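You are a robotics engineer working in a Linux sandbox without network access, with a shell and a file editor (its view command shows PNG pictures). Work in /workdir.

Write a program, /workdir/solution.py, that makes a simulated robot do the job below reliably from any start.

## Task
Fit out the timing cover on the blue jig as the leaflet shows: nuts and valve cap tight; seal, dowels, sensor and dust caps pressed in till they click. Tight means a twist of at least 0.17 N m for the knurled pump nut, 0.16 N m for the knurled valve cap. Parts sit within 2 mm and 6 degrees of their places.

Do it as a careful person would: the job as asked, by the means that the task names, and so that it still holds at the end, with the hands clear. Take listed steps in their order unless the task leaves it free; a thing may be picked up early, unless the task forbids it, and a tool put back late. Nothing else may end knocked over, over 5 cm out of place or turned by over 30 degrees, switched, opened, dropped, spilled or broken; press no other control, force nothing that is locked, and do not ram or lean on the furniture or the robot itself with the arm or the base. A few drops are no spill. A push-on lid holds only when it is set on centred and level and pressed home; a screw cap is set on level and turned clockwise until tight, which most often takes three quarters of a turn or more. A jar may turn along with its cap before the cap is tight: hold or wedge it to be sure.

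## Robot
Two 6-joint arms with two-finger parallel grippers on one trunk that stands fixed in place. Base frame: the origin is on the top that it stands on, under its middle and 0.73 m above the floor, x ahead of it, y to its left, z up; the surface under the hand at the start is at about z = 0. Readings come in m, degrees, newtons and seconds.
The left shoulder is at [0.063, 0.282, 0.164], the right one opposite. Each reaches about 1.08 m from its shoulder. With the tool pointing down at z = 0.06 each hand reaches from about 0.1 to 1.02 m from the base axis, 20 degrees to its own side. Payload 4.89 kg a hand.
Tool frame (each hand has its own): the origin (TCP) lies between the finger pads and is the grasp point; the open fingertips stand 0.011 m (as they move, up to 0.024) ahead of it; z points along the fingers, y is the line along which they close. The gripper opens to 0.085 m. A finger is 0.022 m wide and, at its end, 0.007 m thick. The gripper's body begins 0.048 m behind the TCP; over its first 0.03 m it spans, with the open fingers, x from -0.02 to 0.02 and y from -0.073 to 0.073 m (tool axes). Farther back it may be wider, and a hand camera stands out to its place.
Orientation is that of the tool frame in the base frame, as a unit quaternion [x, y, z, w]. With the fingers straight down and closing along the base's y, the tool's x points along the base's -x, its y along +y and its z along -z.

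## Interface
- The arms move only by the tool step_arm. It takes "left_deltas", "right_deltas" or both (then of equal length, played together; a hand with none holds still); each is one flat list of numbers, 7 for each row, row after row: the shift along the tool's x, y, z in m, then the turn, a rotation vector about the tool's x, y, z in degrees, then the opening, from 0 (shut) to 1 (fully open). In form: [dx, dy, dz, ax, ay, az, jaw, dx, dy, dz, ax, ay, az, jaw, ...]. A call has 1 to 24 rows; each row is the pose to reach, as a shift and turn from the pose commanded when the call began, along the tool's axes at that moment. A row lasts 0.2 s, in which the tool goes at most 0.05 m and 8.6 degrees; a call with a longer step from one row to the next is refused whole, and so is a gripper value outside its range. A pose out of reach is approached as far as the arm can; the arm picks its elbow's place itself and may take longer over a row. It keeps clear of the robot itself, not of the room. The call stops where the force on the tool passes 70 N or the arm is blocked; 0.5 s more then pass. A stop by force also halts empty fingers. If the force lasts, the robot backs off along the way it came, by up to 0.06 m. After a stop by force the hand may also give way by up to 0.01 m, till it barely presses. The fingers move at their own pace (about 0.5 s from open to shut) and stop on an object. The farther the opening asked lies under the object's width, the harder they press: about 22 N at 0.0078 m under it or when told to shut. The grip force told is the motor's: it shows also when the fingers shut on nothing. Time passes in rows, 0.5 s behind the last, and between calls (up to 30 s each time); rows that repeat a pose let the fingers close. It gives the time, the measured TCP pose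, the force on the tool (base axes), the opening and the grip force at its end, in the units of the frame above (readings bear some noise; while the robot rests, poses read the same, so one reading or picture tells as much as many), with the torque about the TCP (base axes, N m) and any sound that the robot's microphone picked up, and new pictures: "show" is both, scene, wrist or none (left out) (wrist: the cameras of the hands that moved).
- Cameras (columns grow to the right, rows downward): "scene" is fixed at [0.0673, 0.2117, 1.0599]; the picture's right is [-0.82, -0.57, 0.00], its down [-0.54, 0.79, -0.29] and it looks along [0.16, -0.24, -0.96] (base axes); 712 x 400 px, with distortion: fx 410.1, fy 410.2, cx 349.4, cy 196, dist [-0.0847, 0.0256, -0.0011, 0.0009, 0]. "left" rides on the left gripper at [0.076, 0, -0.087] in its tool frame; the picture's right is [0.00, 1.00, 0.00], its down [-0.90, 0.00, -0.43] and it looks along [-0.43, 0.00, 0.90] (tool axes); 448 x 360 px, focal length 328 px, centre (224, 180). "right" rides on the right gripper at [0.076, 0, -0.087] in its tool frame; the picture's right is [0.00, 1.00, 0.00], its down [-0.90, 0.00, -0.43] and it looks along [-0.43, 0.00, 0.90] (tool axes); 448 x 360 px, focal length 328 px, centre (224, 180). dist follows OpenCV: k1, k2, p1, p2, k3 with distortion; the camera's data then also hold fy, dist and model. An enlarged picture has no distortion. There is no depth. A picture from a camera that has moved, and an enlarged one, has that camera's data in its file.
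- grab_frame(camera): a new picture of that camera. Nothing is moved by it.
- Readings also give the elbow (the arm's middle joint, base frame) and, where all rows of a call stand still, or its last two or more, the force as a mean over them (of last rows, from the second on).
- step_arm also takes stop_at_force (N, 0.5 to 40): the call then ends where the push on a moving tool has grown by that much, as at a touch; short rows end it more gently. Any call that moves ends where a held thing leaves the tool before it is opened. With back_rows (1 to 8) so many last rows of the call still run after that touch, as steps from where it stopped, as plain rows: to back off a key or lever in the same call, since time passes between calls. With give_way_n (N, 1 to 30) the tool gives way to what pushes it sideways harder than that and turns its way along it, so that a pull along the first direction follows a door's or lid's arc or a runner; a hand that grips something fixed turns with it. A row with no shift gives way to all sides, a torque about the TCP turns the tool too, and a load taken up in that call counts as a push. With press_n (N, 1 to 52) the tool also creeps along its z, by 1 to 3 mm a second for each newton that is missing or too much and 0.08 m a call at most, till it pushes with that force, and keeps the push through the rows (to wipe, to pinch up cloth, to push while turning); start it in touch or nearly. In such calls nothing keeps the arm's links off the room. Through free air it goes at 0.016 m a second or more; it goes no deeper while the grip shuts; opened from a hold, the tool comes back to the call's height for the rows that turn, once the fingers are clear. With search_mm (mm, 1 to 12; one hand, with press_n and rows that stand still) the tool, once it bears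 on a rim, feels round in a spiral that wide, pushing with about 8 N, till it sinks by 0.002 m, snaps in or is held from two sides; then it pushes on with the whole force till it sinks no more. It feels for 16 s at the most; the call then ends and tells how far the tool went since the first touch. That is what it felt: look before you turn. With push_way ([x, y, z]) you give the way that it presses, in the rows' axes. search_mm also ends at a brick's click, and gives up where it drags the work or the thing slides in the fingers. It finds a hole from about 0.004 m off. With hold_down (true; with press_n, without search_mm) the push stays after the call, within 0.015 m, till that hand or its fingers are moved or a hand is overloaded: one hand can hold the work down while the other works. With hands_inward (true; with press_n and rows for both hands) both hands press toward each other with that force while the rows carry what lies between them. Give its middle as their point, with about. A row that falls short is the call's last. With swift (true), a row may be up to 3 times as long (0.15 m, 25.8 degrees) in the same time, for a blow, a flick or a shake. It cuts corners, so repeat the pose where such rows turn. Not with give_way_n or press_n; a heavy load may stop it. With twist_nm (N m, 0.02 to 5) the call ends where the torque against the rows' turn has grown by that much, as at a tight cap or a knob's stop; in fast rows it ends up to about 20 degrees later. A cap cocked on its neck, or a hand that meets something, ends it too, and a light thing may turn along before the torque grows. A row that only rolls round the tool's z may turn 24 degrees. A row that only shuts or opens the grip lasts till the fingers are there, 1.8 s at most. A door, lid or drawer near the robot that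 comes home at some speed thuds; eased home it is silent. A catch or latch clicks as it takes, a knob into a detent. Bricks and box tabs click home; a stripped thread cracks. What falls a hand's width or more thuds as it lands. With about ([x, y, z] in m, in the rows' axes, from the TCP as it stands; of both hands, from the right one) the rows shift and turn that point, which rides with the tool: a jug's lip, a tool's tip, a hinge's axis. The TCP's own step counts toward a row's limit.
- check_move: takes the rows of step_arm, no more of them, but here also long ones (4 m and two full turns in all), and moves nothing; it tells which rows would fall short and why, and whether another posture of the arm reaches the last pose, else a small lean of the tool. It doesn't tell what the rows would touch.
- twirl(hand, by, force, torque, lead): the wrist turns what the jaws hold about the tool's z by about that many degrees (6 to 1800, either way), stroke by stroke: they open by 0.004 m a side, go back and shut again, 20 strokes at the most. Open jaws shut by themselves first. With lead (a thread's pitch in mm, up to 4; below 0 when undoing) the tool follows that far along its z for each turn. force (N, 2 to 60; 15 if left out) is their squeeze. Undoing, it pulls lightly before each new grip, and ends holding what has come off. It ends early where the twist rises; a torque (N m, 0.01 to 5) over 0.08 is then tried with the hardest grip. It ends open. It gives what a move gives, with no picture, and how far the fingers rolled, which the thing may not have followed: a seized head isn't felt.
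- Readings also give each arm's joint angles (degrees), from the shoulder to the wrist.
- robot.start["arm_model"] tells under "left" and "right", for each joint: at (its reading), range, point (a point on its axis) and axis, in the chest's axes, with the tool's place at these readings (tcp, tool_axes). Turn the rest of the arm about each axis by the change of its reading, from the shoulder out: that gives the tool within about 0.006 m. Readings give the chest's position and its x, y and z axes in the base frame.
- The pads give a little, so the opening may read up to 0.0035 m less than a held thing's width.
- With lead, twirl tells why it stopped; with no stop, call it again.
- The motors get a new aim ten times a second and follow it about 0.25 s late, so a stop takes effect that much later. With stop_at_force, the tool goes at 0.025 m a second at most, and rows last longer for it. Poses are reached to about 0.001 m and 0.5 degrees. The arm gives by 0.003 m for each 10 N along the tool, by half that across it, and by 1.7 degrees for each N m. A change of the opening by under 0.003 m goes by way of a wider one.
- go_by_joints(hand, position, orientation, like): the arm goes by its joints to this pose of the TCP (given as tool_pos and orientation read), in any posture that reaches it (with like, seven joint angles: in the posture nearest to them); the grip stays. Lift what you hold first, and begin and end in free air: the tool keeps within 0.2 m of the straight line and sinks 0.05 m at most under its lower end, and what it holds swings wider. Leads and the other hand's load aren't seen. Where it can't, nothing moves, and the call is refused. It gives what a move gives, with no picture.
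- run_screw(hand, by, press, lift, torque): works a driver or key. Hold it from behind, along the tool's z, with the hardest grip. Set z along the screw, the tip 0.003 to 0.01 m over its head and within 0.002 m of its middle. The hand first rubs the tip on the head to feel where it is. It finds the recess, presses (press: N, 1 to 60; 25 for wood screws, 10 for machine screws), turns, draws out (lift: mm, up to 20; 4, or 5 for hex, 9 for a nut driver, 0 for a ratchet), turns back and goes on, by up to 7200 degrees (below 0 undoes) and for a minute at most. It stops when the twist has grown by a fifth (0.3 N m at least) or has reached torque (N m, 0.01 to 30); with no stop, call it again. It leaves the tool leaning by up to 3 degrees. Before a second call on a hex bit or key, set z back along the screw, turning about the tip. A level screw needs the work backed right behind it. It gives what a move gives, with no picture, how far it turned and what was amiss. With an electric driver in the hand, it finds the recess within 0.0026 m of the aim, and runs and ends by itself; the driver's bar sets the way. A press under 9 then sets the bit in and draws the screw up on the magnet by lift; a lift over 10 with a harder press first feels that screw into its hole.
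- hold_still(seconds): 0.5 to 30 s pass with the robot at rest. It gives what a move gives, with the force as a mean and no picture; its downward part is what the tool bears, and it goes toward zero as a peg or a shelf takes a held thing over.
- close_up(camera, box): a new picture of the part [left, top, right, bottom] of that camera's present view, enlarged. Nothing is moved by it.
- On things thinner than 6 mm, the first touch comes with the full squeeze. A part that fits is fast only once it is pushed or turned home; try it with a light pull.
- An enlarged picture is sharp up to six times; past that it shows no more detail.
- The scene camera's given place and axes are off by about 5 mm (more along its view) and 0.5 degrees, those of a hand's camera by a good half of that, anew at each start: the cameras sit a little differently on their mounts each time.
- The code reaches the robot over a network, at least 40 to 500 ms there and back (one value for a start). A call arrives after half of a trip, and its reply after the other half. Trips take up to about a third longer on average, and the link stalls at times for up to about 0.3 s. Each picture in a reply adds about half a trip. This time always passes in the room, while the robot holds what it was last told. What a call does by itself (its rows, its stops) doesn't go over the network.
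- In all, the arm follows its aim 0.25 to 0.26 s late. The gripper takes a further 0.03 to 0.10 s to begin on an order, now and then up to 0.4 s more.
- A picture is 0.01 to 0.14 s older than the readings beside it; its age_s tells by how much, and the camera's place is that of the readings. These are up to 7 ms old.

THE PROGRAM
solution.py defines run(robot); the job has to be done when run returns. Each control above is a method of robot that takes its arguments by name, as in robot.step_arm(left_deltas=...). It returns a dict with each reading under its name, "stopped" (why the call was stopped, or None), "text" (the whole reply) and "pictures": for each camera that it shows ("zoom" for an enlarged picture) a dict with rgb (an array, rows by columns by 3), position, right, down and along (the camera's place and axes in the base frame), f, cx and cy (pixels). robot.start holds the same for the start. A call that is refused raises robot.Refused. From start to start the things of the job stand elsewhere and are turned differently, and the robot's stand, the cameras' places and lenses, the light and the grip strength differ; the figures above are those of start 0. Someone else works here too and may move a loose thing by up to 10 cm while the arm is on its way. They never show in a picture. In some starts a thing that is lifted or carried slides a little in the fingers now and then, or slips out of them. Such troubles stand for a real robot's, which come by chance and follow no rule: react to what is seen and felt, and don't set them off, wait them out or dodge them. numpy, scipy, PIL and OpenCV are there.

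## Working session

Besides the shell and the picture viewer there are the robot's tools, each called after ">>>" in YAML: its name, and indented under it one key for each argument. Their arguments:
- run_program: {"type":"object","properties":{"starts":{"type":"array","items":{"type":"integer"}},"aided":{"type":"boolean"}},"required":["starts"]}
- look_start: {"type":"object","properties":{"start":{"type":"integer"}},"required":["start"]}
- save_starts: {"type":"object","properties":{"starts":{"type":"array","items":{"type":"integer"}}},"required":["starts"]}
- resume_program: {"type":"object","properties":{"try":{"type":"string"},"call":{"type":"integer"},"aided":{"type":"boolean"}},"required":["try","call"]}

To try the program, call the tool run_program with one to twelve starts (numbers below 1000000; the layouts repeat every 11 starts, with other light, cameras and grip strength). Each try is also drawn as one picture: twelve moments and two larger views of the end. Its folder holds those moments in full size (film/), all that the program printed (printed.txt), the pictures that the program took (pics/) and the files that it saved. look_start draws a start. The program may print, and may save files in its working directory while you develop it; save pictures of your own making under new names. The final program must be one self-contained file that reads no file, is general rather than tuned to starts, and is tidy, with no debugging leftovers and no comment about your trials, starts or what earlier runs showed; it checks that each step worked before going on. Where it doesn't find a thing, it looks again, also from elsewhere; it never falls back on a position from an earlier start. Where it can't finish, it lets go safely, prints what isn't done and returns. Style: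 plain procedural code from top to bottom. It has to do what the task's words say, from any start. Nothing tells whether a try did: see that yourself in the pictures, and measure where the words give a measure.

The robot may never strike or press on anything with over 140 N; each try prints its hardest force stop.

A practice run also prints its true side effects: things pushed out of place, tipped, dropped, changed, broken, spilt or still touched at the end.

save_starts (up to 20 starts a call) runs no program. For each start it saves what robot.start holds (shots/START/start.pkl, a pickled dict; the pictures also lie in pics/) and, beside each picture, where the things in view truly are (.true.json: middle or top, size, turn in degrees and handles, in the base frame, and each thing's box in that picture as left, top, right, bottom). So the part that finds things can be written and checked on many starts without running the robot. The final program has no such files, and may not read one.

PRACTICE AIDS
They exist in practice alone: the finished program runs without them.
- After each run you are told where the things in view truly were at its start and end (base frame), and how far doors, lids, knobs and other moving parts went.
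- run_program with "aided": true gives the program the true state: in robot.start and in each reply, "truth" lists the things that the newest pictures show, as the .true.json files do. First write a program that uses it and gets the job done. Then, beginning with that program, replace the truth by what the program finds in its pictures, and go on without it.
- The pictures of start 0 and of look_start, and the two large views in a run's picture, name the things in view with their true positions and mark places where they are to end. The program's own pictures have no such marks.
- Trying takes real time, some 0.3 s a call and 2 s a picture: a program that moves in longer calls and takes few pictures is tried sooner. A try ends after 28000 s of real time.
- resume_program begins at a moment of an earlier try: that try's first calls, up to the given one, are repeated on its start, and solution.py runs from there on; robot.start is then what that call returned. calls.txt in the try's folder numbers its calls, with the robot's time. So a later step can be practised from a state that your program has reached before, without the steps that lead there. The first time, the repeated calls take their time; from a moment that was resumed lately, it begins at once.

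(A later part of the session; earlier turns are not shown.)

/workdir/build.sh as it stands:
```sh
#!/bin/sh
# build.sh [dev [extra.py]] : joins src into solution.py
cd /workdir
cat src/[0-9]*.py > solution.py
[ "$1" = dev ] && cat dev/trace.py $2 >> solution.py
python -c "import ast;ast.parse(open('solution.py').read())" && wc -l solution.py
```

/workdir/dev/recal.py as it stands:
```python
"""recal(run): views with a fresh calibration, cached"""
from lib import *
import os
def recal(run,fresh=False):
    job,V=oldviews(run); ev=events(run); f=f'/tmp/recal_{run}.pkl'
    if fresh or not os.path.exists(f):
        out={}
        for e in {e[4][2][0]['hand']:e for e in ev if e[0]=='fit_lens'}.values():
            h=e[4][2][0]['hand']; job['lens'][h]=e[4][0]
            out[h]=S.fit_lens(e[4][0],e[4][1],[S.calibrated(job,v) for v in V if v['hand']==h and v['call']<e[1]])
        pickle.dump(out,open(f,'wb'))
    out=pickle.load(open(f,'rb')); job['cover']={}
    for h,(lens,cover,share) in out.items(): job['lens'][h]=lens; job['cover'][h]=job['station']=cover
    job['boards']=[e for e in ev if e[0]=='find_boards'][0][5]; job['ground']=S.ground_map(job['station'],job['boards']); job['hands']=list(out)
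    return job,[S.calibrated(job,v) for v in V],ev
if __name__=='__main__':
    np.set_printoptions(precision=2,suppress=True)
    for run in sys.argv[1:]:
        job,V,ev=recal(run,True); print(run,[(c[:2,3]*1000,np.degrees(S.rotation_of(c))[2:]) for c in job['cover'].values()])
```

```bash
cd /workdir && cat src/30_vision.py
```

```text
# ---------------------------------------------------------------------------------------------------- pictures

def project(view, points):
    """Pixel positions (x, y) of points in a view."""
    local = (points - view["camera"][:3, 3]) @ view["camera"][:3, :3]
    return local[..., :2] / np.maximum(local[..., 2:], 1e-3) * view["f"] + view["centre"] - 0.5


def sample(image, pixels):
    """The image's values at pixel positions; zero outside it."""
    count = pixels.size // 2
    grid = np.zeros((count // 256 + 1, 256, 2), np.float32)
    grid.reshape(-1, 2)[:count] = np.clip(pixels, -9, 9999).reshape(-1, 2)
    values = cv2.remap(image, grid, None, cv2.INTER_LINEAR)
    return values.reshape(grid.size // 2, -1)[:count].reshape(pixels.shape[:-1] + image.shape[2:])


def open_mask(view, balls):
    """1 where neither the fingers nor the robot's own body fill the picture."""
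    coarse = (np.stack(np.meshgrid(*[np.arange(n // 8) for n in PICTURE]), -1) + 0.5) * 8
    rays = unit(np.dstack([(coarse - view["centre"]) / view["f"], np.ones(coarse.shape[:2])]))
    centres = moved(inverse(view["camera"]), balls[:, :3])
    ahead = rays @ centres.T
    blocked = ((ahead > 0) & ((centres ** 2).sum(1) - ahead ** 2 < balls[:, 3] ** 2)).any(2)
    mask = cv2.resize(np.float32(~blocked), tuple(PICTURE.tolist()), interpolation=cv2.INTER_NEAREST)
    for box in finger_boxes(view["width"]) + finger_boxes(view["width"] - 2 * MM):
        corners = project(view, moved(view["tool"], list(itertools.product(*box))))
        cv2.fillConvexPoly(mask, cv2.convexHull(np.int32(np.clip(corners, -9999, 9999))), 0)
    return mask


def calibrated(job, view):
    """The view with what is now known of its camera's true mounting, lens and colour cast."""
    lens, tool = job["lens"][view["hand"]], nudged(view["given tool"], np.mean(job["offsets"][view["hand"]], 0))
    return dict(view, tool=tool, camera=tool @ lens["mount"], f=view["given f"] * lens["scale"], grey=lens["grey"])


def bench_grey(views, heights):
    """The colour that the bare bench has in some views."""
    points = map_points(heights[::10, ::10], 10 * MM)
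    points = points[(points[..., 2] == 0) & (points[..., 0] > 0) & (points[..., 0] < 0.6)]
    colours = np.vstack([sample(view["rgb"], project(view, points[in_sight(view, points, heights)])) for view in views])
    return np.median(colours[np.ptp(np.log(colours + 1), axis=1) < 0.35], axis=0)


def colour_match(rgb, grey, colour):
    """How well each pixel agrees with one of COLOURS, from 0 to 1."""
    logs = np.log((rgb + 3) / (grey + 3))
    features = (logs[..., 0] - logs[..., 1], logs[..., 1] - logs[..., 2], logs.max(-1))
    margin = np.min([np.minimum(value - low, high - value) for value, (low, high) in zip(features, COLOURS[colour])], 0)
    return np.clip(0.5 + margin / 0.12, 0, 1).astype(np.float32)


def contrast(image):
    """Each pixel's squared contrast: as a vector at twice the angle of its edge, and as a plain number."""
    image = cv2.GaussianBlur(np.float32(image), (0, 0), 0.6)
    dx, dy = (cv2.Scharr(image, -1, *order, scale=1 / 32) for order in ((1, 0), (0, 1)))
    return np.dstack([(dx * dx - dy * dy).sum(2), 2 * (dx * dy).sum(2)]), (dx * dx + dy * dy).sum(2, keepdims=True)


def patch_of(view, point, radius, grain):
    """The piece of a view around a point, with pixels no finer than grain; None if it is not in view.

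    "edges" is the contrast of the light itself, which blur does not displace. In "marks" any clear edge counts about 1.
    """
    depth = (point - view["camera"][:3, 3]) @ view["camera"][:3, 2]
    if depth < 0.03:
        return None
    middle, half = project(view, point), radius / depth * view["f"] + 4
    low, high = np.clip([middle - half, middle + half], 0, PICTURE).astype(int)
    scale = min(depth / view["f"] / grain, 1.0)
    if (high - low).min() * scale < 12:
        return None
    rgb, mask = (cv2.resize(view[key][low[1]:high[1], low[0]:high[0]], None, fx=scale, fy=scale,
                            interpolation=cv2.INTER_AREA) for key in ("rgb", "open"))
    if rgb.shape[:2] == (high[1] - low[1], high[0] - low[0]):
        scale = 1.0
    tones = rgb / view["grey"] + 0.05
    edges, energy = contrast(np.sqrt(tones))
    marks = edges / (energy + np.clip(20 * np.percentile(energy, 25), 0.014 ** 2, 0.035 ** 2))
    return dict(view, rgb=rgb, open=mask, f=view["f"] * scale, centre=(view["centre"] - low) * scale, marks=marks,
                edges=edges if scale < 0.7 else contrast(tones ** 2)[0], grain=depth / view["f"] / scale)


def patches_of(views, point, radius, grain):
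    return [patch for patch in (patch_of(view, point, radius, grain) for view in views) if patch]


def in_sight(view, points, heights):
    """Which points show in a view: inside the picture and hidden neither by the robot nor by the height map."""
    steps = np.array([4, 8, 12, 17, 23, 30, 40, 55, 80, 120, 170, 230]) * MM
    path = points[:, None] + unit(view["camera"][:3, 3] - points)[:, None] * steps[:, None]
    hidden = (path[..., 2] + 2 * MM < heights[cells_of(path)]).any(1)
    _, aside, ahead = ((points - view["tool"][:3, 3]) @ view["tool"][:3, :3]).T
    in_hand = (abs(aside) < view["width"] / 2 - 0.4 * MM) & (ahead < 0.04)
    return ~hidden & (in_hand | (sample(view["open"], project(view, points)) > 0.99))


# ------------------------------------------------------------------------------------------------ fitting edges

@functools.cache
def aspect_of(name, bearing, slant, away):
    """What a part turns to an eye in its own frame: edge pieces (middles, runs, which are outline) and face points."""
    shape = shape_of(name)
    eye = shape["middle"] + moved(turn(Z, bearing) @ turn(Y, slant), away * Z)
    edges, faces = shape["edges"], shape["surface"][:300]
    facing = np.einsum("nkc,nc->nk", edges[:, 2:], eye - edges[:, 0]) > 0
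    outline = facing[:, 0] != facing[:, 1]
    chosen = np.flatnonzero(outline | shape["creases"] & facing[:, 0])
    chosen = chosen[is_exposed(shape, edges[chosen, 0], eye)]
    faces = faces[(shape["normals"][:300] * unit(eye - faces)).sum(1) > 0.35]
    return edges[chosen, 0], edges[chosen, 1], outline[chosen], faces[is_exposed(shape, faces, eye)]


def aspect_in(view, name, pose):
    """The aspect that a part at a pose turns to a camera, in the base frame."""
    eye = moved(inverse(pose), view["camera"][:3, 3]) - shape_of(name)["middle"]
    bearing = math.degrees(math.atan2(eye[1], eye[0]))
    own = bearing % PARTS[name]["repeat"] if "repeat" in PARTS[name] else 0
    pose = pose @ turn(Z, bearing - own)
    points, runs, outline, faces = aspect_of(name, 10 * round(own / 10), 3 * round(angle_between(eye, Z) / 3),
                                             1.5 ** round(math.log(np.linalg.norm(eye), 1.5)))
    return moved(pose, points), runs @ pose[:3, :3].T, outline, moved(pose, faces)


def drawn(view, points, runs):
    """Pixel position, unit normal and length of each edge piece."""
    pixels = project(view, points)
    along = project(view, points + runs) - pixels
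    return pixels, unit(along[:, ::-1] * (1, -1)), np.linalg.norm(along, axis=1)


def doubled(normals):
    return np.column_stack([normals[:, 0] ** 2 - normals[:, 1] ** 2, 2 * normals[:, 0] * normals[:, 1]])


def nearest_edges(patch, pixels, normals, reach):
    """For each drawn piece, how far along its normal the likeliest edge in the picture lies, and how clear it is."""
    offsets = np.arange(-math.ceil(2 * reach) - 1, math.ceil(2 * reach) + 2) / 2
    line = pixels[:, None] + offsets[:, None] * normals[:, None]
    strength, marks = (np.maximum(np.einsum("nkc,nc->nk", sample(patch[key], line), doubled(normals)), 0)
                       for key in ("edges", "marks"))
    strength = ndimage.gaussian_filter1d(np.sqrt(strength), 0.8, axis=1, mode="nearest")
    before, here, after = strength[:, :-2], strength[:, 1:-1], strength[:, 2:]
    marks = marks[:, 1:-1] * ((here > before) & (here >= after))
    best = np.arange(len(pixels)), (marks * here ** 0.3 * np.exp(-(offsets[1:-1] / reach) ** 2)).argmax(1)
    between = 0.25 * (after - before)[best] / np.maximum((2 * here - before - after)[best], 1e-12)
    return offsets[1:-1][best[1]] + np.clip(between, -0.25, 0.25), marks[best]


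def match_edges(patch, points, runs, worth, reach, slide):
    """Matches edge pieces, each of some worth, to a picture, after sliding them together to where they fit best.

    Gives for each piece its miss in pixels, that miss's weight, the pixels gained for each metre that the piece moves,
    its length, and how well an edge bears it out once the slide is allowed for.
    """
    pixels, normals, lengths = drawn(patch, points, runs)
    offsets = np.array(list(itertools.product(range(-slide, slide + 1), repeat=2)))
    marks = np.einsum("snc,nc->sn", sample(patch["marks"], pixels + offsets[:, None]), doubled(normals))
    offset = offsets[(np.maximum(marks, 0) ** 2 @ (lengths * worth) * (1 - 0.005 * abs(offsets).sum(1))).argmax()]
    misses, clarity = nearest_edges(patch, pixels + offset, normals, reach)
    weights = worth * clarity ** 2 * np.minimum(lengths, 4) / 4
    rest = misses
    for _ in range(3):
        pull = normals.T * weights / (1 + (2 * rest / reach) ** 2)
        rest = misses - normals @ np.linalg.solve(pull @ normals + np.eye(2), pull @ misses)
    local = moved(inverse(patch["camera"]), points)
    slopes = np.column_stack([normals, -(normals * local[:, :2]).sum(1) / local[:, 2]]) * patch["f"] / local[:, 2:]
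    return (misses + normals @ offset, weights / (1 + (2 * rest / reach) ** 2), slopes @ patch["camera"][:3, :3].T,
            lengths, clarity * np.exp(-(rest / 1.3) ** 2))


def fit_pose(name, pose, patches, heights, reaches, prior=None):
    """Moves a pose till the part's edges lie on those in the pictures.

    The prior is a pose and a matrix that turns the departure from it (shift, turn) into standard deviations.
    Each picture may be off sideways by a little on its own.
    """
    size = 6 + 3 * len(patches)
    for reach in reaches:
        middle = middle_of(name, pose)
        normal = np.diag([(8 * MM) ** -2] * 3 + [0.25 ** -2] * 3 + [(0.3 * MM) ** -2] * (size - 6))
        right = np.zeros(size)
        for k, patch in enumerate(patches):
            points, runs, outline, _ = aspect_in(patch, name, pose)
            worth = in_sight(patch, points, heights) * np.where(outline, 1, 0.4)
            misses, weights, slopes, *_ = match_edges(patch, points, runs, worth, reach, 3)
            rows = np.zeros((len(points), size))
            rows[:, :6] = np.hstack([slopes, np.cross(points - middle, slopes)])
            rows[:, 6 + 3 * k:9 + 3 * k] = slopes
            normal += (rows.T * weights) @ rows
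            right += (rows.T * weights) @ misses
        if prior:
            strayed = np.r_[middle - middle_of(name, prior[0]), rotation_of(pose @ inverse(prior[0]))]
            normal[:6, :6] += prior[1].T @ prior[1]
            right[:6] -= prior[1].T @ prior[1] @ strayed
        step = np.linalg.solve(normal, right)
        pose = shift(step[:3]) @ about(middle, spin(step[3:6])) @ pose
    return pose


def likeness(name, pose, patches, heights):
    """How well the pictures bear out a part at a pose: about 1 for the part itself, under 0.5 for chance."""
    sums = np.zeros(6)
    for patch in patches:
        points, runs, outline, faces = aspect_in(patch, name, pose)
        shown = in_sight(patch, points, heights)
        *_, lengths, hits = match_edges(patch, points, runs, shown * np.where(outline, 1, 0.4), 2,
                                        min(round(0.8 * MM / patch["grain"]), 3))
        shown = shown * lengths
        faces = faces[in_sight(patch, faces, heights)]
        tint = colour_match(sample(patch["rgb"], project(patch, faces)), patch["grey"], PARTS[name]["colour"])
        sums += [shown @ (hits * outline), shown @ ((hits - 0.3) * ~outline), shown @ outline, lengths @ outline,
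                 tint.sum(), len(tint)]
    found, detail, shown, whole, tinted, faces = sums
    shown = max(shown, 0.3 * whole, 1)
    return (found + 0.2 * detail) / shown * min(0.4 + tinted / max(faces, 1), 1)


@functools.cache
def attitudes(name, upright):
    """The ways in which a part may stand, or also lie, as turns about its middle."""
    part = PARTS[name]
    yaws = range(0, part["repeat"], 10) if "repeat" in part else [0]
    tilts = [(0, 1), (17, 6), (33, 10), (52, 14), (70, 18), (90, 20), (110, 18), (150, 10), (165, 6), (180, 1)]
    tilts = tilts[:1 if upright else 2 if part.get("repeat") == 360 else 6 if part.get("reversible") else None]
    return [turn(np.r_[axis, 0], tilt) @ turn(Z, yaw) @ shift(-shape_of(name)["middle"])
            for tilt, count in tilts for axis in circle(0, 0, 1, count) for yaw in yaws]


def rough_poses(name, view, spot, spread, upright, count):
    """The best few poses of a part near a spot, from sliding its drawings over one picture."""
    shape = shape_of(name)
    patch = patch_of(view, spot, spread + 1.2 * shape["radius"], shape["radius"] / 18)
    if patch is None:
        return []
    slide = int(spread / patch["grain"]) + 1
    bins = np.float32(doubled(circle(0, 0, 1, 16)[:8]))
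    layers = cv2.GaussianBlur(cv2.dilate(np.maximum(patch["marks"] @ bins.T, 0) ** 2, np.ones((3, 3))), (0, 0), 0.8)
    tint = colour_match(patch["rgb"], patch["grey"], PARTS[name]["colour"])
    layers = np.moveaxis(np.dstack([layers - 0.5 * layers.mean(2, keepdims=True), tint]), 2, 0)
    layers = np.pad(layers * patch["open"], [(0, 0)] + [(2 * slide + 1,) * 2] * 2)
    windows = np.lib.stride_tricks.sliding_window_view(layers, (2 * slide + 1,) * 2, axis=(1, 2))
    limit, found = np.array(windows.shape[2:0:-1]) - 1, []
    for attitude in attitudes(name, upright):
        pose = shift(spot) @ attitude
        points, runs, outline, faces = aspect_in(patch, name, pose)
        pixels, normals, lengths = drawn(patch, points, runs)
        share = np.cumsum(lengths * np.where(outline, 1, 0.2))
        chosen = np.searchsorted(share, (np.arange(64) + 0.5) / 64 * share[-1])
        x, y = np.clip(np.rint(pixels[chosen]).astype(int) + slide + 1, 0, limit).T
        scores = windows[(doubled(normals[chosen]) @ bins.T).argmax(1), y, x].mean(0)
        x, y = np.clip(np.rint(project(patch, faces[:24])).astype(int) + slide + 1, 0, limit).T
        scores = scores * np.minimum(0.3 + windows[8, y, x].sum(0) / max(len(x), 1), 1)
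        row, column = np.unravel_index(scores.argmax(), scores.shape)
        aside = patch["camera"][:3, :2] @ (column - slide, row - slide) * patch["grain"]
        found.append((scores.max() + 0.04 * (abs(attitude[2, 2]) > 0.999), shift(aside) @ pose))
    poses = []
    for score, pose in sorted(found, key=lambda entry: -entry[0]):
        if score > 0.25 and len(poses) < count and not any(is_alike(name, pose, other, 5 * MM, 35) for other in poses):
            poses.append(pose)
    return poses


def is_alike(name, a, b, apart, degrees):
< truncated lines 266-271 >
...pose, heights):
    """How far a part floats over the height map (below zero: sinks into it), forgiving a little at steps."""
    points = moved(pose, shape_of(name)["surface"][:600])
    gaps = [gap_under(heights, points + offset) for offset in level_points(circle(0, 0, 3, 6), 0)]
    return float(np.clip(0, min(gaps), max(gaps)))


def levelled(name, pose, heights):
    """A prior that holds a pose level if it nearly is, or has to be because the ground under it is flat; else None."""
    up, surface = Z if pose[2, 2] > 0 else -Z, shape_of(name)["surface"][:600]
    ground = heights[cells_of(moved(pose, surface * (1.1, 1.1, 1)))]
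    if angle_between(pose[:3, 2], up) > (20 if np.ptp(ground) < MM else 2.5):
        return None
    pose = about(middle_of(name, pose), swing(pose[:3, 2], up)) @ pose
    hover = middle_of(name, pose)[2] - shape_of(name)["middle"][2] - ground.max()
    rests = abs(hover) < 3 * MM and ground.max() < COVER_FLOOR * MM
    return shift(-rests * hover * Z) @ pose, np.diag([0, 0, rests * 10 / MM, 1e4, 1e4, 0])


def landed(name, pose, view, heights):
    """A pose slid along the camera's line of sight till the part meets the ground."""
    slides = np.arange(-45, 46, 2)[:, None] * MM * unit(middle_of(name, pose) - view["camera"][:3, 3])
    points = moved(pose, shape_of(name)["surface"][:200]) + slides[:, None]
    return shift(slides[((points[..., 2] < heights[cells_of(points)]).mean(1) > 0.12).argmax()]) @ pose


def best_sighting(name, guesses, coarse, sharp, heights):
    """The likeliest sighting that some guessed poses lead to, fitted to coarse patches and then to any sharp ones."""
    best, tried = dict(name=name, pose=np.eye(4), score=0.0), []
    for pose in guesses:
        pose = fit_pose(name, pose, coarse, heights, (5, 4, 3, 2, 2) if sharp or pose[2, 2] < 0.99 else (5, 3, 2))
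        if any(is_alike(name, pose, other, MM, 4) for other in tried):
            continue
        tried.append(pose)
        pose = fit_pose(name, pose, sharp, heights, (4, 3, 2, 2) if sharp else ())
        level = levelled(name, pose, heights)
        if level:
            pose = fit_pose(name, level[0], sharp or coarse, heights, (2, 1.5), level)
        score = likeness(name, pose, coarse, heights)
        if sharp:
            score += 0.3 * (likeness(name, pose, sharp, heights) - score)
        unrest = max(abs(hover_of(name, pose, heights)) - 3 * MM, 0)
        score -= unrest / (50 * MM) + 0.04 * (level is None or pose[2, 2] < 0)
        if score > best["score"]:
            best = dict(name=name, pose=pose, score=score)
    return best


def locate(name, views, heights, spot, spread, fine=False, upright=False):
    """The likeliest sighting of a part that rests near a spot."""
    radius = shape_of(name)["radius"]
    around = spot + level_points(circle(0, 0, (radius + spread / 2) / MM, 8), 10)
    shown = [in_sight(view, around, heights).mean() for view in views]
    order = np.argsort([distance(view["camera"][:3, 3], spot) - share for view, share in zip(views, shown)])
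    views = [views[k] for k in order if shown[k] > 0.2][:3]
    guesses = [landed(name, pose, view, heights) for view in views[:2]
               for pose in rough_poses(name, view, spot, spread, upright, 1 if upright else 4 if fine else 2)]
    coarse, sharp = (patches_of(views, spot, spread + radius + 10 * MM, radius / count) if wanted else []
                     for count, wanted in ((25, guesses), (60, fine)))
    best = best_sighting(name, guesses, coarse, sharp, heights)
    while fine and 0 < best["score"] < SURE:
        top = max(moved(best["pose"], [0 * Z, shape_of(name)["height"] * Z]), key=lambda end: end[2])
        guesses = [about(top, turn(np.r_[axis, 0], 10)) @ best["pose"] for axis in circle(0, 0, 1, 6)]
        rocked = best_sighting(name, guesses, coarse, sharp, heights)
        if rocked["score"] < best["score"] + 0.01:
            break
        best = rocked
    return best


# ------------------------------------------------------------------------------------------ the jig and the boards

def mosaic(views, images, z, cell):
    """What the images show on the level z, as a map; NaN where no view reaches."""
    points = map_points(blank_map(cell) + z, cell)
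    total, count = blank_map(cell), blank_map(cell)
    for view, image in zip(views, images):
        pixels = project(view, points)
        total += sample(image * view["open"], pixels)
        count += sample(view["open"], pixels)
    return np.where(count > 0.5, total / np.maximum(count, 0.5), np.nan).astype(np.float32)


def best_placement(evidence, cell, figures, yaws):
    """The pose at which some weighted outlines gather the most evidence, and the share of the most possible."""
    half = int(max(np.linalg.norm(outline, axis=1).max() for outline, _ in figures) * MM / cell) + 1
    best = (-np.inf, None)
    for yaw in yaws:
        kernel = np.zeros((2 * half + 1,) * 2, np.float32)
        for outline, weight in figures:
            corners = moved(turn(Z, yaw), level_points(outline, 0))[:, 1::-1] / cell + half
            cv2.fillPoly(kernel, [np.int32(corners * 16)], weight, shift=4)
        scores = cv2.filter2D(np.nan_to_num(evidence), -1, kernel / abs(kernel).sum(), borderType=cv2.BORDER_CONSTANT)
        if scores.max() > best[0]:
            place = MAP_CORNER + np.array(np.unravel_index(scores.argmax(), scores.shape)) * cell
            best = (scores.max(), shift(np.r_[place, 0]) @ turn(Z, yaw))
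    return best


def pieces_of(rings):
    """Middles and runs of the pieces of some closed rings."""
    starts, ends = np.vstack(rings), np.vstack([np.roll(ring, -1, axis=0) for ring in rings])
    return (starts + ends) / 2, ends - starts


def fit_flat(pose, rings, views, reaches):
    """Slides and turns level outlines on the bench till they lie on the edges in the pictures."""
    points, runs = pieces_of(rings)
    patches = patches_of(views, pose[:3, 3], 0.3, 1.3 * MM)
    for reach in reaches:
        normal, right = np.diag([0.02 ** -2, 0.02 ** -2, 0.1 ** -2]), np.zeros(3)
        for patch in patches:
            placed = moved(pose, points)
            shown = sample(patch["open"], project(patch, placed))
            misses, weights, slopes, *_ = match_edges(patch, placed, runs @ pose[:3, :3].T, shown, reach, 0)
            rows = np.column_stack([slopes[:, :2], np.cross(placed - pose[:3, 3], slopes)[:, 2]])
            normal += (rows.T * weights) @ rows
            right += (rows.T * weights) @ misses
        step = np.linalg.solve(normal, right)
        pose = shift(np.r_[step[:2], 0]) @ pose @ spin(Z * step[2])
    return pose


def boss_rings():
    return [level_points(circle(x, y, radius, 20 + 2 * int(radius)), top)
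            for x, y, top, *radii in BOSSES for radius in radii]


def find_cover(views):
    """The cover's pose from the blue that the jig shows around it, or None."""
    blue = mosaic(views, [colour_match(view["rgb"], view["grey"], "pale blue") for view in views], 20 * MM, 5 * MM)
    frame = np.array(JIG) + 25 * np.sign(JIG)
    share, pose = best_placement(2 * blue - 1, 5 * MM, [(frame, -0.5), (JIG, 1), (COVER, -0.5)], range(0, 360, 3))
    if share < 0.5:
        return None
    pose = fit_flat(pose, [level_points(subdivided(JIG, 5), JIG_TOP), level_points(subdivided(COVER, 5), COVER_TOP)],
                    views, (8, 6, 4))
    return fit_flat(pose, boss_rings(), views, (4, 3, 3, 2))


def find_boards(views, cover):
    """The poses of the pale boards beside the jig."""
    pale = [np.clip(np.log((view["rgb"] / view["grey"]).min(2) + 0.01) / 0.15 - 1.6, -1, 1) for view in views]
    evidence = mosaic(views, pale, BOARD_TOP * MM, 5 * MM)
    points = map_points(blank_map(5 * MM), 5 * MM)
    boards = []
    while len(boards) < 3:
        evidence[ground_map(cover, boards)[cells_of(points)] > 0] = -1
        frame = np.array(BOARD) + 20 * np.sign(BOARD)
        share, pose = best_placement(evidence, 5 * MM, [(frame, -2), (BOARD, 1)], range(0, 180, 3))
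        if share < 0.5:
            break
        boards.append(fit_flat(pose, [level_points(subdivided(BOARD, 5), BOARD_TOP)], views, (6, 4, 3, 2, 2)))
    return boards


def fit_lens(lens, cover, views):
    """Adjusts a camera's mounting and the cover's pose together; also gives the share of the cover's edges met."""
    points, runs = pieces_of(boss_rings())
    mount, scale, share = lens["mount"], lens["scale"], 0.0
    firmness = np.array([1, 1, 1e-6, 1e-6, 1e-6, 1] + [5 * MM] * 3 + [0.01] * 3 + [0.003]) ** -2.0
    for grain, reach, slide in [(1.2, 3, 10)] * 3 + [(1.2, 2, 2)] * 2 + [(0.6, 3, 0), (0.6, 2, 0)] + [(0.3, 1.5, 0)] * 3:
        error = inverse(MOUNT) @ mount
        strayed = np.r_[0, 0, cover[2, 3], np.cross(Z, cover[:3, 2]), error[:3, 3], rotation_of(error), scale - 1]
        normal, right, met = np.diag(firmness), -firmness * strayed, []
        placed = moved(cover, points)
        posed = [dict(view, camera=view["tool"] @ mount, f=view["given f"] * scale) for view in views]
        for patch in patches_of(posed, moved(cover, Z * COVER_TOP * MM), 0.4, grain * MM):
            shown = sample(patch["open"], project(patch, placed)) > 0.99
            misses, weights, slopes, _, hits = match_edges(patch, placed, runs @ cover[:3, :3].T, shown, reach, slide)
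            local, local_slopes = moved(inverse(patch["camera"]), placed), slopes @ patch["camera"][:3, :3]
            rows = np.column_stack([slopes, np.cross(placed - cover[:3, 3], slopes), -local_slopes,
                                    -np.cross(local, local_slopes), (local_slopes * local)[:, :2].sum(1)])
            normal += (rows.T * weights) @ rows
            right += (rows.T * weights) @ misses
            met.extend((hits * (abs(misses) < 2))[shown])
        step = np.linalg.solve(normal, right)
        cover = nudged(cover, step)
        mount, scale, share = mount @ shift(step[6:9]) @ spin(step[9:12]), scale + step[12], sum(met) / max(len(met), 1)
    return dict(lens, mount=mount, scale=scale), cover, share


# ------------------------------------------------------------------------------------------------ spotting parts

def likely_spots(views, heights, wanted):
    """For each colour, the places near the wanted points where a part of it may lie, the most striking first.

    Coloured parts show by their colour; black and steel ones by edges that the height map does not explain.
    """
    cell = 2 * MM
    region = blank_map(cell)
    region[cells_of(wanted, cell)] = 1
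    region = cv2.dilate(region, np.ones((21, 21))) > 0
    points = map_points(heights[::2, ::2], cell)
    padded = cv2.dilate(heights, np.ones((11, 11)))
    smooth = (padded == cv2.erode(heights, np.ones((11, 11))))[::2, ::2]
    sums = {colour: np.zeros((2,) + region.shape, np.float32) for colour in {part["colour"] for part in PARTS.values()}}
    for view in views:
        framed = region & (sample(view["open"], project(view, points)) > 0)
        busy = (patch_of(view, moved(view["camera"], 0.4 * Z), 1.0, 0.1 * MM)["marks"] ** 2).sum(2) ** 2
        busy = sample(busy, project(view, points[framed]))
        bare = smooth[framed] & in_sight(view, points[framed], padded)
        raised = points[framed] + 12 * MM * Z
        rgb, shown = sample(view["rgb"], project(view, raised)), in_sight(view, raised, heights)
        for colour, total in sums.items():
            evidence = (busy, bare) if colour in GREYS else (colour_match(rgb, view["grey"], colour), shown)
            total[:, framed] += evidence[0] * evidence[1], evidence[1]
    spots = {}
    for colour, (total, count) in sums.items():
        heat = cv2.GaussianBlur(total / np.maximum(count, 1), (0, 0), 4)
        peaks = (heat == cv2.dilate(heat, np.ones((15, 15)))) & (heat > 0.05)
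        spots[colour] = (points + 12 * MM * Z)[peaks][np.argsort(-heat[peaks])[:50]]
    return spots


def nooks(heights, wanted):
    """The wanted points that lie too close to a step for a grey part there to stand out."""
    steps = cv2.dilate(heights, np.ones((31, 31))) - heights
    return wanted[steps[cells_of(wanted)] > 5 * MM] + 12 * MM * Z


def spot_parts(names, views, heights, wanted, known, mistaken):
    """Likely sightings of the named parts near the wanted points, other than the known parts and past mistakes.

    Parts that stand upright in the open are sought first, and the rest only while some are missing.
    """
    spots, found = likely_spots(views, heights, wanted), []
    for (upright, hidden), name in itertools.product([(True, False), (False, False), (True, True), (False, True)],
                                                     sorted(set(names), key=search_order)):
        colour = PARTS[name]["colour"]
        if sum(part["name"] == name and part["score"] > PROVEN for part in found) >= names.count(name):
            continue
        for spot in nooks(heights, wanted) if hidden else spots[colour]:
            taken = known + [part for part in found if part["score"] > SURE]
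            if any(covers(part, spot, 8 * MM) for part in taken) or not shows_colour(views, heights, spot, colour):
                continue
            part = locate(name, views, heights, spot, 8 * MM + 0.8 * shape_of(name)["radius"], upright=upright)
            twins = [other for other in found if other["name"] == name and overlap(part, other)]
            if (part["score"] > max([LIKELY] + [other["score"] for other in twins])
                    and not any(overlap(part, other) for other in taken)
                    and not any(other["name"] == name and overlap(part, other) for other in mistaken)):
                found = without(found, twins) + [part]
    return found


def shows_colour(views, heights, spot, colour):
    around = spot + np.vstack([level_points(circle(0, 0, radius, 12), 0) for radius in (3, 8, 14)])
    return any(colour_match(sample(view["rgb"], project(view, around[in_sight(view, around + 15 * MM * Z, heights)])),
                            view["grey"], colour).sum() > 2 for view in views)


def without(parts, unwanted):
    return [part for part in parts if not any(part is other for other in unwanted)]


def search_order(name):
    """Coloured parts come before grey ones and large before small, as a piece of one may look like another."""
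    return PARTS[name]["colour"] in GREYS, -shape_of(name)["radius"]


def covers(part, point, margin):
    """Whether a part lies within a margin of a point, seen from above."""
    points = moved(part["pose"], shape_of(part["name"])["surface"][:500])
    return np.linalg.norm((points - point)[:, :2], axis=1).min() < margin


def overlap(a, b):
    """Whether two sightings claim much the same piece of the bench."""
    hulls = [cv2.convexHull(np.float32(moved(part["pose"], shape_of(part["name"])["surface"][:500])[:, :2] / MM))
             for part in (a, b)]
    return cv2.intersectConvexConvex(*hulls)[0] > 0.3 * min(cv2.contourArea(hull) for hull in hulls)
```

```bash
cd /workdir && sed -i 's/shift(-rests \* hover \* Z)/shift(-hover * rests * Z)/' src/30_vision.py && ./build.sh dev && cd dev && (time python s2.py | grep True) 2>&1 | tail -40
```

```text
1934 solution.py
[386. 111.  13.] True 0.54 [386. 111.  13.]
[380. 120.  12.] True 0.54 [386. 111.  13.]
[400. 120.  12.] True 0.54 [386. 111.  13.]
[280. 209.  13.] True 0.57 [280. 209.  13.]
[227.  52.  38.] True 0.29 [227.  52.  38.]
[220.  60.  53.] True 0.27 [227.  52.  38.]
[220.  40.  29.] True 0.23 [227.  52.  38.]
[240.  60.  29.] True 0.26 [227.  52.  38.]

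real	0m12.532s
user	0m10.832s
sys	0m2.089s
```

```bash
cd /workdir && cat src/20_motion.py
```

```text
# ---------------------------------------------------------------------------------------------------- the arms

@functools.cache
def link_balls():
    """Balls that enclose an arm: how far each lies along every link, its radius, and the link that it is on."""
    balls = []
    for link, (length, before, beyond, radius) in enumerate(LINKS):
        for along in np.linspace(-before, length + beyond, math.ceil((before + length + beyond) / 0.045) + 1):
            balls.append(np.r_[LINKS[:link, 0], along, np.zeros(len(LINKS) - link - 1), radius, link])
    return np.array(balls)


def arm_at(hand, joints):
    """The tool's pose at some joint angles, and the arm as balls (x, y, z, radius, link)."""
    ahead = np.array([math.cos(joints[0]), math.sin(joints[0]), 0])
    aside = np.array([-ahead[1], ahead[0], 0])
    upper, fore, wrist, under = (math.sin(angle) * ahead + math.cos(angle) * Z
                                 for angle in np.cumsum([joints[1], joints[2], math.pi / 2 - joints[3], math.pi / 2]))
    z = math.sin(joints[4]) * under + math.cos(joints[4]) * aside
    across = math.cos(joints[4]) * under - math.sin(joints[4]) * aside
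    x = -math.cos(joints[5]) * wrist - math.sin(joints[5]) * across
    y = math.sin(joints[5]) * wrist - math.cos(joints[5]) * across
    runs = np.array([Z, aside, upper, -aside, fore, aside, wrist, z])
    tool = np.eye(4)
    tool[:3] = np.column_stack([x, y, z, ARM_BASE + LINKS[:, 0] @ runs])
    centres = moved(MIRROR[hand], ARM_BASE + link_balls()[:, :-2] @ runs)
    return MIRROR[hand] @ tool @ MIRROR[hand], np.hstack([centres, link_balls()[:, -2:]])


def joints_for(hand, tool):
    """The joint angles that put the tool at a pose, elbow up; None where it is out of reach."""
    height, inward, upper, outward, fore, aside, wrist, length = LINKS[:, 0]
    x, _, z, place = (MIRROR[hand] @ tool @ MIRROR[hand])[:3].T
    centre = place - length * z - ARM_BASE - height * Z
    sine = (inward - outward + aside) / max(math.hypot(*centre[:2]), MM)
    if sine > 0.93:
        return None
    heading = math.atan2(centre[1], centre[0]) - math.asin(sine)
    ahead = np.array([math.cos(heading), math.sin(heading), 0])
    dip = math.atan2(-z @ ahead, -z[2])
    run = math.cos(dip) * ahead - math.sin(dip) * Z
    out, up = (centre - wrist * run) @ ahead, centre[2] - wrist * run[2]
    cosine = (out ** 2 + up ** 2 - upper ** 2 - fore ** 2) / (2 * upper * fore)
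    if abs(cosine) > 1:
        return None
    elbow = math.acos(cosine)
    shoulder = math.atan2(out, up) - math.atan2(fore * math.sin(elbow), upper + fore * cosine)
    return np.array([heading, shoulder, elbow, (shoulder + elbow - dip + 1.3) % (2 * math.pi) - 1.3,
                     math.acos(np.clip(z[1] * ahead[0] - z[0] * ahead[1], -1, 1)),
                     math.atan2(np.linalg.det([run, z, x]), -run @ x)])


def tips_ahead(width):
    """How far the fingertips stand ahead of the tool's origin at an opening."""
    return math.sqrt(0.057 ** 2 - (width / 2 - 0.006) ** 2) - 0.033


def finger_boxes(width):
    """The fingers as boxes in the tool's frame, from the tips back."""
    pad, tips = width / 2, tips_ahead(width)
    return [((-half, half), (side * pad, side * (pad + thickness)), (tips - far, tips - near))
            for half, thickness, near, far in FINGER for side in (1, -1)]


@functools.cache
def hand_points(width):
    """Points all over the gripper and its camera, in the tool's frame; they lie closest on the fingers' ends."""
    clouds = []
    for k, box in enumerate(finger_boxes(width) + HAND_BOXES):
        spacing = (2.5 if k < 2 else 4 if k < 4 else 14) * MM
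        grid = np.stack(np.meshgrid(*[np.linspace(a, b, math.ceil(abs(b - a) / spacing) + 1) for a, b in box]), -1)
        clouds.append(grid[~ndimage.binary_erosion(np.ones(grid.shape[:3]))])
    return np.vstack(clouds)


def other_hand(hand):
    return HANDS[1 - HANDS.index(hand)]


def body_beside(job, hand):
    """The robot without one arm, as balls."""
    tool, balls = arm_at(other_hand(hand), job["joints"][other_hand(hand)])
    gripper = [np.r_[moved(tool, -back * Z), radius] for back, radius in ((0.1, 0.11), (0.02, 0.08))]
    return np.vstack([POST, balls[:, :4], gripper])


def in_range(joints):
    return joints is not None and (joints > JOINT_RANGE[:, 0]).all() and (joints < JOINT_RANGE[:, 1]).all()


def body_gap(job, hand, tool, points):
    """How near the arm at a pose, and points that ride with the tool, come to the robot itself; 0 if out of reach."""
    joints = joints_for(hand, tool)
    if not in_range(joints):
        return 0.0
    arm, body = arm_at(hand, joints)[1], body_beside(job, hand)
    riding = np.column_stack([moved(tool, points[::5]), np.full(len(points[::5]), 0.01)])
    pairs = [(arm, body), (riding, body), (riding, arm[arm[:, 4] <= 4]), (arm[arm[:, 4] >= 5], arm[arm[:, 4] <= 2])]
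    return min((cdist(a[:, :3], b[:, :3]) - a[:, 3:4] - b[:, 3]).min() for a, b in pairs)


def is_clear(job, hand, tool, points, heights):
    """Whether the arm can stand at a pose with nothing of it, or of the points, in the height map or the robot."""
    if gap_under(heights, moved(tool, points)) < 0 or body_gap(job, hand, tool, points) < BODY_MARGIN:
        return False
    arm = arm_at(hand, joints_for(hand, tool))[1]
    arm = arm[arm[:, 4] >= 3][:-1]
    skin = unit(np.vstack([-Z, level_points(circle(0, 0, 1, 6), 0), level_points(circle(0, 0, 1, 6), -1)]))
    return gap_under(job["airspace"], arm[:, None, :3] + arm[:, None, 3:4] * skin) > 0


# ------------------------------------------------------------------------------------------------------- moving

def call(job, control, **arguments):
    """Uses one of the robot's controls and takes note of the readings that it gives."""
    try:
        reply = noted(job, getattr(job["robot"], control)(**arguments))
    except job["robot"].Refused as refusal:
        return dict(stopped="refused", text=f"would fall short: {refusal}")
    return dict(reply, stopped="out of reach") if "approached as far as" in reply["text"] else reply


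def noted(job, reply):
    for hand in HANDS:
        if f"{hand}_tool_pos" in reply:
            attitude = spin(Rotation.from_quat(reply[f"{hand}_orientation"]).as_rotvec())
            job["felt"][hand] = shift(reply[f"{hand}_tool_pos"]) @ attitude
            job["joints"][hand] = np.radians(np.delete(reply[f"{hand}_joint angles"], 2))
            job["width"][hand] = reply[f"{hand}_gripper_width"]
            job["force"][hand] = np.array(reply[f"{hand}_contact_force"])
    job["heard"] += re.findall(r"\w+", reply.get("heard", ""))
    return reply


def straight(start, end, step=0.02):
    """Poses along the straight way between two poses, without the first."""
    twist = rotation_of(inverse(start) @ end)
    count = math.ceil(max(distance(start[:3, 3], end[:3, 3]), 0.35 * np.linalg.norm(twist), 1e-6) / step)
    return [shift((end - start)[:3, 3] * k / count) @ start @ spin(twist * k / count) for k in range(1, count + 1)]


def effort(a, b):
    """Roughly the seconds that it takes to go from some joint angles to others."""
    return float(np.linalg.norm((a - b) * (1.6, 1.6, 1.2, 0.8, 1.0, 0.8)))


def by_joints(hand, stops):
    """Poses along the way through some sets of joint angles, without the first."""
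    return [arm_at(hand, joints)[0] for a, b in zip(stops, stops[1:])
            for joints in np.linspace(a, b, math.ceil(effort(a, b) / 0.05) + 1)[1:]]


def rows_for(job, hand, poses):
    """The rows that lead through some poses, with turns that run on past half a circle."""
    rows, back, twist = [], inverse(job["tool"][hand]), np.zeros(3)
    for pose in poses:
        short = np.degrees(rotation_of(back @ pose))
        twist = min(short, short - 360 * unit(short), key=functools.partial(distance, twist))
        rows.append(np.r_[(back @ pose)[:3, 3], twist, job["jaw"][hand] / FULL_WIDTH])
    return np.array(rows)


def can_follow(job, hand, poses):
    """Whether the robot agrees that it can go through some poses."""
    rows = rows_for(job, hand, poses[::-math.ceil(len(poses) / MAX_ROWS)][::-1])
    return "fall short" not in call(job, "check_move", **{f"{hand}_deltas": rows.ravel().tolist()})["text"]


def track(job, hand, told, step=0.0):
    """Keeps track of the pose that the tool is told to take, from which rows count, and about which it trembles.

    The pose as reckoned from the rows, if it can be, is blended with the readings by a Kalman filter.
    """
    felt = job["felt"][hand]
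    tremble = 0.35 * MM + 0.04 * step + 0.3 * MM * max(np.linalg.norm(job["force"][hand]) - 1.5, 0)
    noise = np.diag([tremble ** 2] * 3 + [(0.002 + 2 * tremble) ** 2] * 3)
    if told is None or (departure(felt, told) ** 2 > 30 * np.diag(noise + job["doubt"][hand]) + (4 * MM) ** 2).any():
        job["tool"][hand], job["doubt"][hand] = felt, noise
        return
    lever = np.eye(6)
    lever[:3, 3:] = np.cross((told - job["tool"][hand])[:3, 3], np.eye(3))
    doubt = lever @ job["doubt"][hand] @ lever.T + np.eye(6) * (0.08 * MM) ** 2
    gain = doubt @ inverse(doubt + noise)
    job["tool"][hand], job["doubt"][hand] = nudged(told, gain @ departure(felt, told)), doubt - gain @ doubt


def play(job, hand, poses, **options):
    """Goes through poses in one call, a row for each."""
    reply = call(job, "step_arm", **{f"{hand}_deltas": rows_for(job, hand, poses).ravel().tolist()}, **options)
    poses = [job["tool"][hand]] + poses
    if "press_n" in options or "give_way_n" in options or reply["stopped"] and "row's line" not in reply["text"]:
        track(job, hand, None)
    elif reply["stopped"]:
        line = [pose for a, b in zip(poses, poses[1:]) for pose in straight(a, b, 0.2 * MM)]
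        track(job, hand, min(line, key=lambda pose: distance(pose[:3, 3], job["felt"][hand][:3, 3])))
        way = unit((poses[-1] - poses[0])[:3, 3])
        job["doubt"][hand][:3, :3] += np.outer(way, way) * (0.4 * MM) ** 2
    else:
        track(job, hand, poses[-1], distance(poses[-1][:3, 3], poses[-4:][0][:3, 3]) / 2)
    return reply


def creep(job, hand, goal, crawl=0.0, force=4):
    """Goes straight to a pose, slowing to a crawl for the last stretch; tells whether something stopped it."""
    line = straight(job["tool"][hand], goal, 0.1 * MM)
    left, rows = len(line), []
    while left:
        left = max(left - int(np.clip((left - crawl / (0.1 * MM)) / 3, 10, 50)), 0)
        rows.append(line[-1 - left])
    return any(play(job, hand, rows[first:first + MAX_ROWS], stop_at_force=force)["stopped"]
               for first in range(0, len(rows), MAX_ROWS))


def follow(job, hand, path):
    """Goes along a path, easing off at its ends and corners and with a part in hand; False if it was stopped."""
    poses, pace = [job["tool"][hand]], 0.038 if job["held"][hand] else 0.09
    for pose in path:
        poses += straight(poses[-1], pose, 4 * MM)
    moves = np.array([np.r_[(b - a)[:3, 3], 0.35 * rotation_of(b @ inverse(a))] for a, b in zip(poses, poses[1:])])
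    lengths = np.linalg.norm(moves.reshape(-1, 2, 3), axis=2).max(1)
    way = np.r_[0, np.cumsum(lengths)]
    corners = way[np.r_[True, (unit(moves[1:]) * unit(moves[:-1])).sum(1) < 0.8, True]]
    clock = np.r_[0, np.cumsum(lengths / np.minimum(abs(way[1:, None] - corners).min(1) + 0.02, pace))]
    rows = [poses[k] for k in np.searchsorted(clock, np.arange(1, clock[-3:][0]))] + poses[-2:]
    while rows:
        far = np.linalg.norm(rows_for(job, hand, rows[:MAX_ROWS])[:, 3:6], axis=1) > 150
        count = int(far.argmax()) if far.any() else len(far)
        if play(job, hand, rows[:count], swift=pace > 0.04)["stopped"]:
            return False
        rows = rows[count:]
    return True


def riding_points(job, hand):
    """Points on the gripper and on what it holds, in the tool's frame."""
    held = job["held"][hand]
    points = hand_points(round(max(job["width"][hand], job["jaw"][hand]), 3))
    return np.vstack([points, moved(held["pose"], shape_of(held["name"])["surface"][:200])]) if held else points


def ways_out(job, hand, tool, points):
    """Short straight ways from a pose into free air: none at all, upward, backward, or back toward the robot."""
    offsets = [0 * Z, 0.05 * Z, -0.06 * tool[:3, 2], 0.12 * Z, -0.12 * tool[:3, 2], 0.06 * (Z - X), 0.2 * Z]
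    for offset in offsets:
        path = [tool] + straight(tool, shift(offset) @ tool)
        clear = [is_clear(job, hand, pose, points, job["airspace"]) for pose in path]
        if clear[-1] and clear == sorted(clear):
            yield path


def route(job, hand, goal, onward=()):
    """A path through free air to a goal from which the arm can go onward through some poses; None if there is none."""
    points = riding_points(job, hand)
    if not is_clear(job, hand, goal, points, job["airspace"]):
        return None
    outs, ins = (list(ways_out(job, hand, pose, points)) for pose in (job["tool"][hand], goal))
    plans = []
    for way_out, way_in in itertools.product(outs, ins):
        a, b = joints_for(hand, way_out[-1]), joints_for(hand, way_in[-1])
        high = [np.r_[joints[0], PARKED[1:5], joints[5]] for joints in (a, (a + b) / 2, b)]
        for stops in ([a, b], [a, (a + b + high[1]) / 3, b], [a, high[1], b], [a, high[0], high[2], b]):
            cost = sum(map(effort, stops, stops[1:])) + 0.1 * (len(way_out) + len(way_in))
            plans.append((cost, way_out[1:], stops, way_in[-2::-1]))
    refusals = 0
    for _, way_out, stops, way_in in sorted(plans, key=lambda plan: plan[0]):
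        path = by_joints(hand, stops)
        if refusals < 4 and all(is_clear(job, hand, pose, points, job["airspace"]) for pose in path):
            path = way_out + path + way_in + [goal]
            if can_follow(job, hand, path + list(onward)):
                return path
            refusals += 1
    return None


def travel(job, hand, goal):
    """Goes to a pose through free air; False if it did not get there."""
    path = route(job, hand, goal)
    return path is not None and follow(job, hand, path)


def park(job, hand):
    """Swings an arm out to its side, where it is in nobody's way."""
    if effort(job["joints"][hand], PARKED) > 0.1:
        travel(job, hand, arm_at(hand, PARKED)[0])


def set_jaw(job, hand, width):
    job["jaw"][hand] = min(max(width, 0), FULL_WIDTH)
    return play(job, hand, [job["tool"][hand]] * 2)
```

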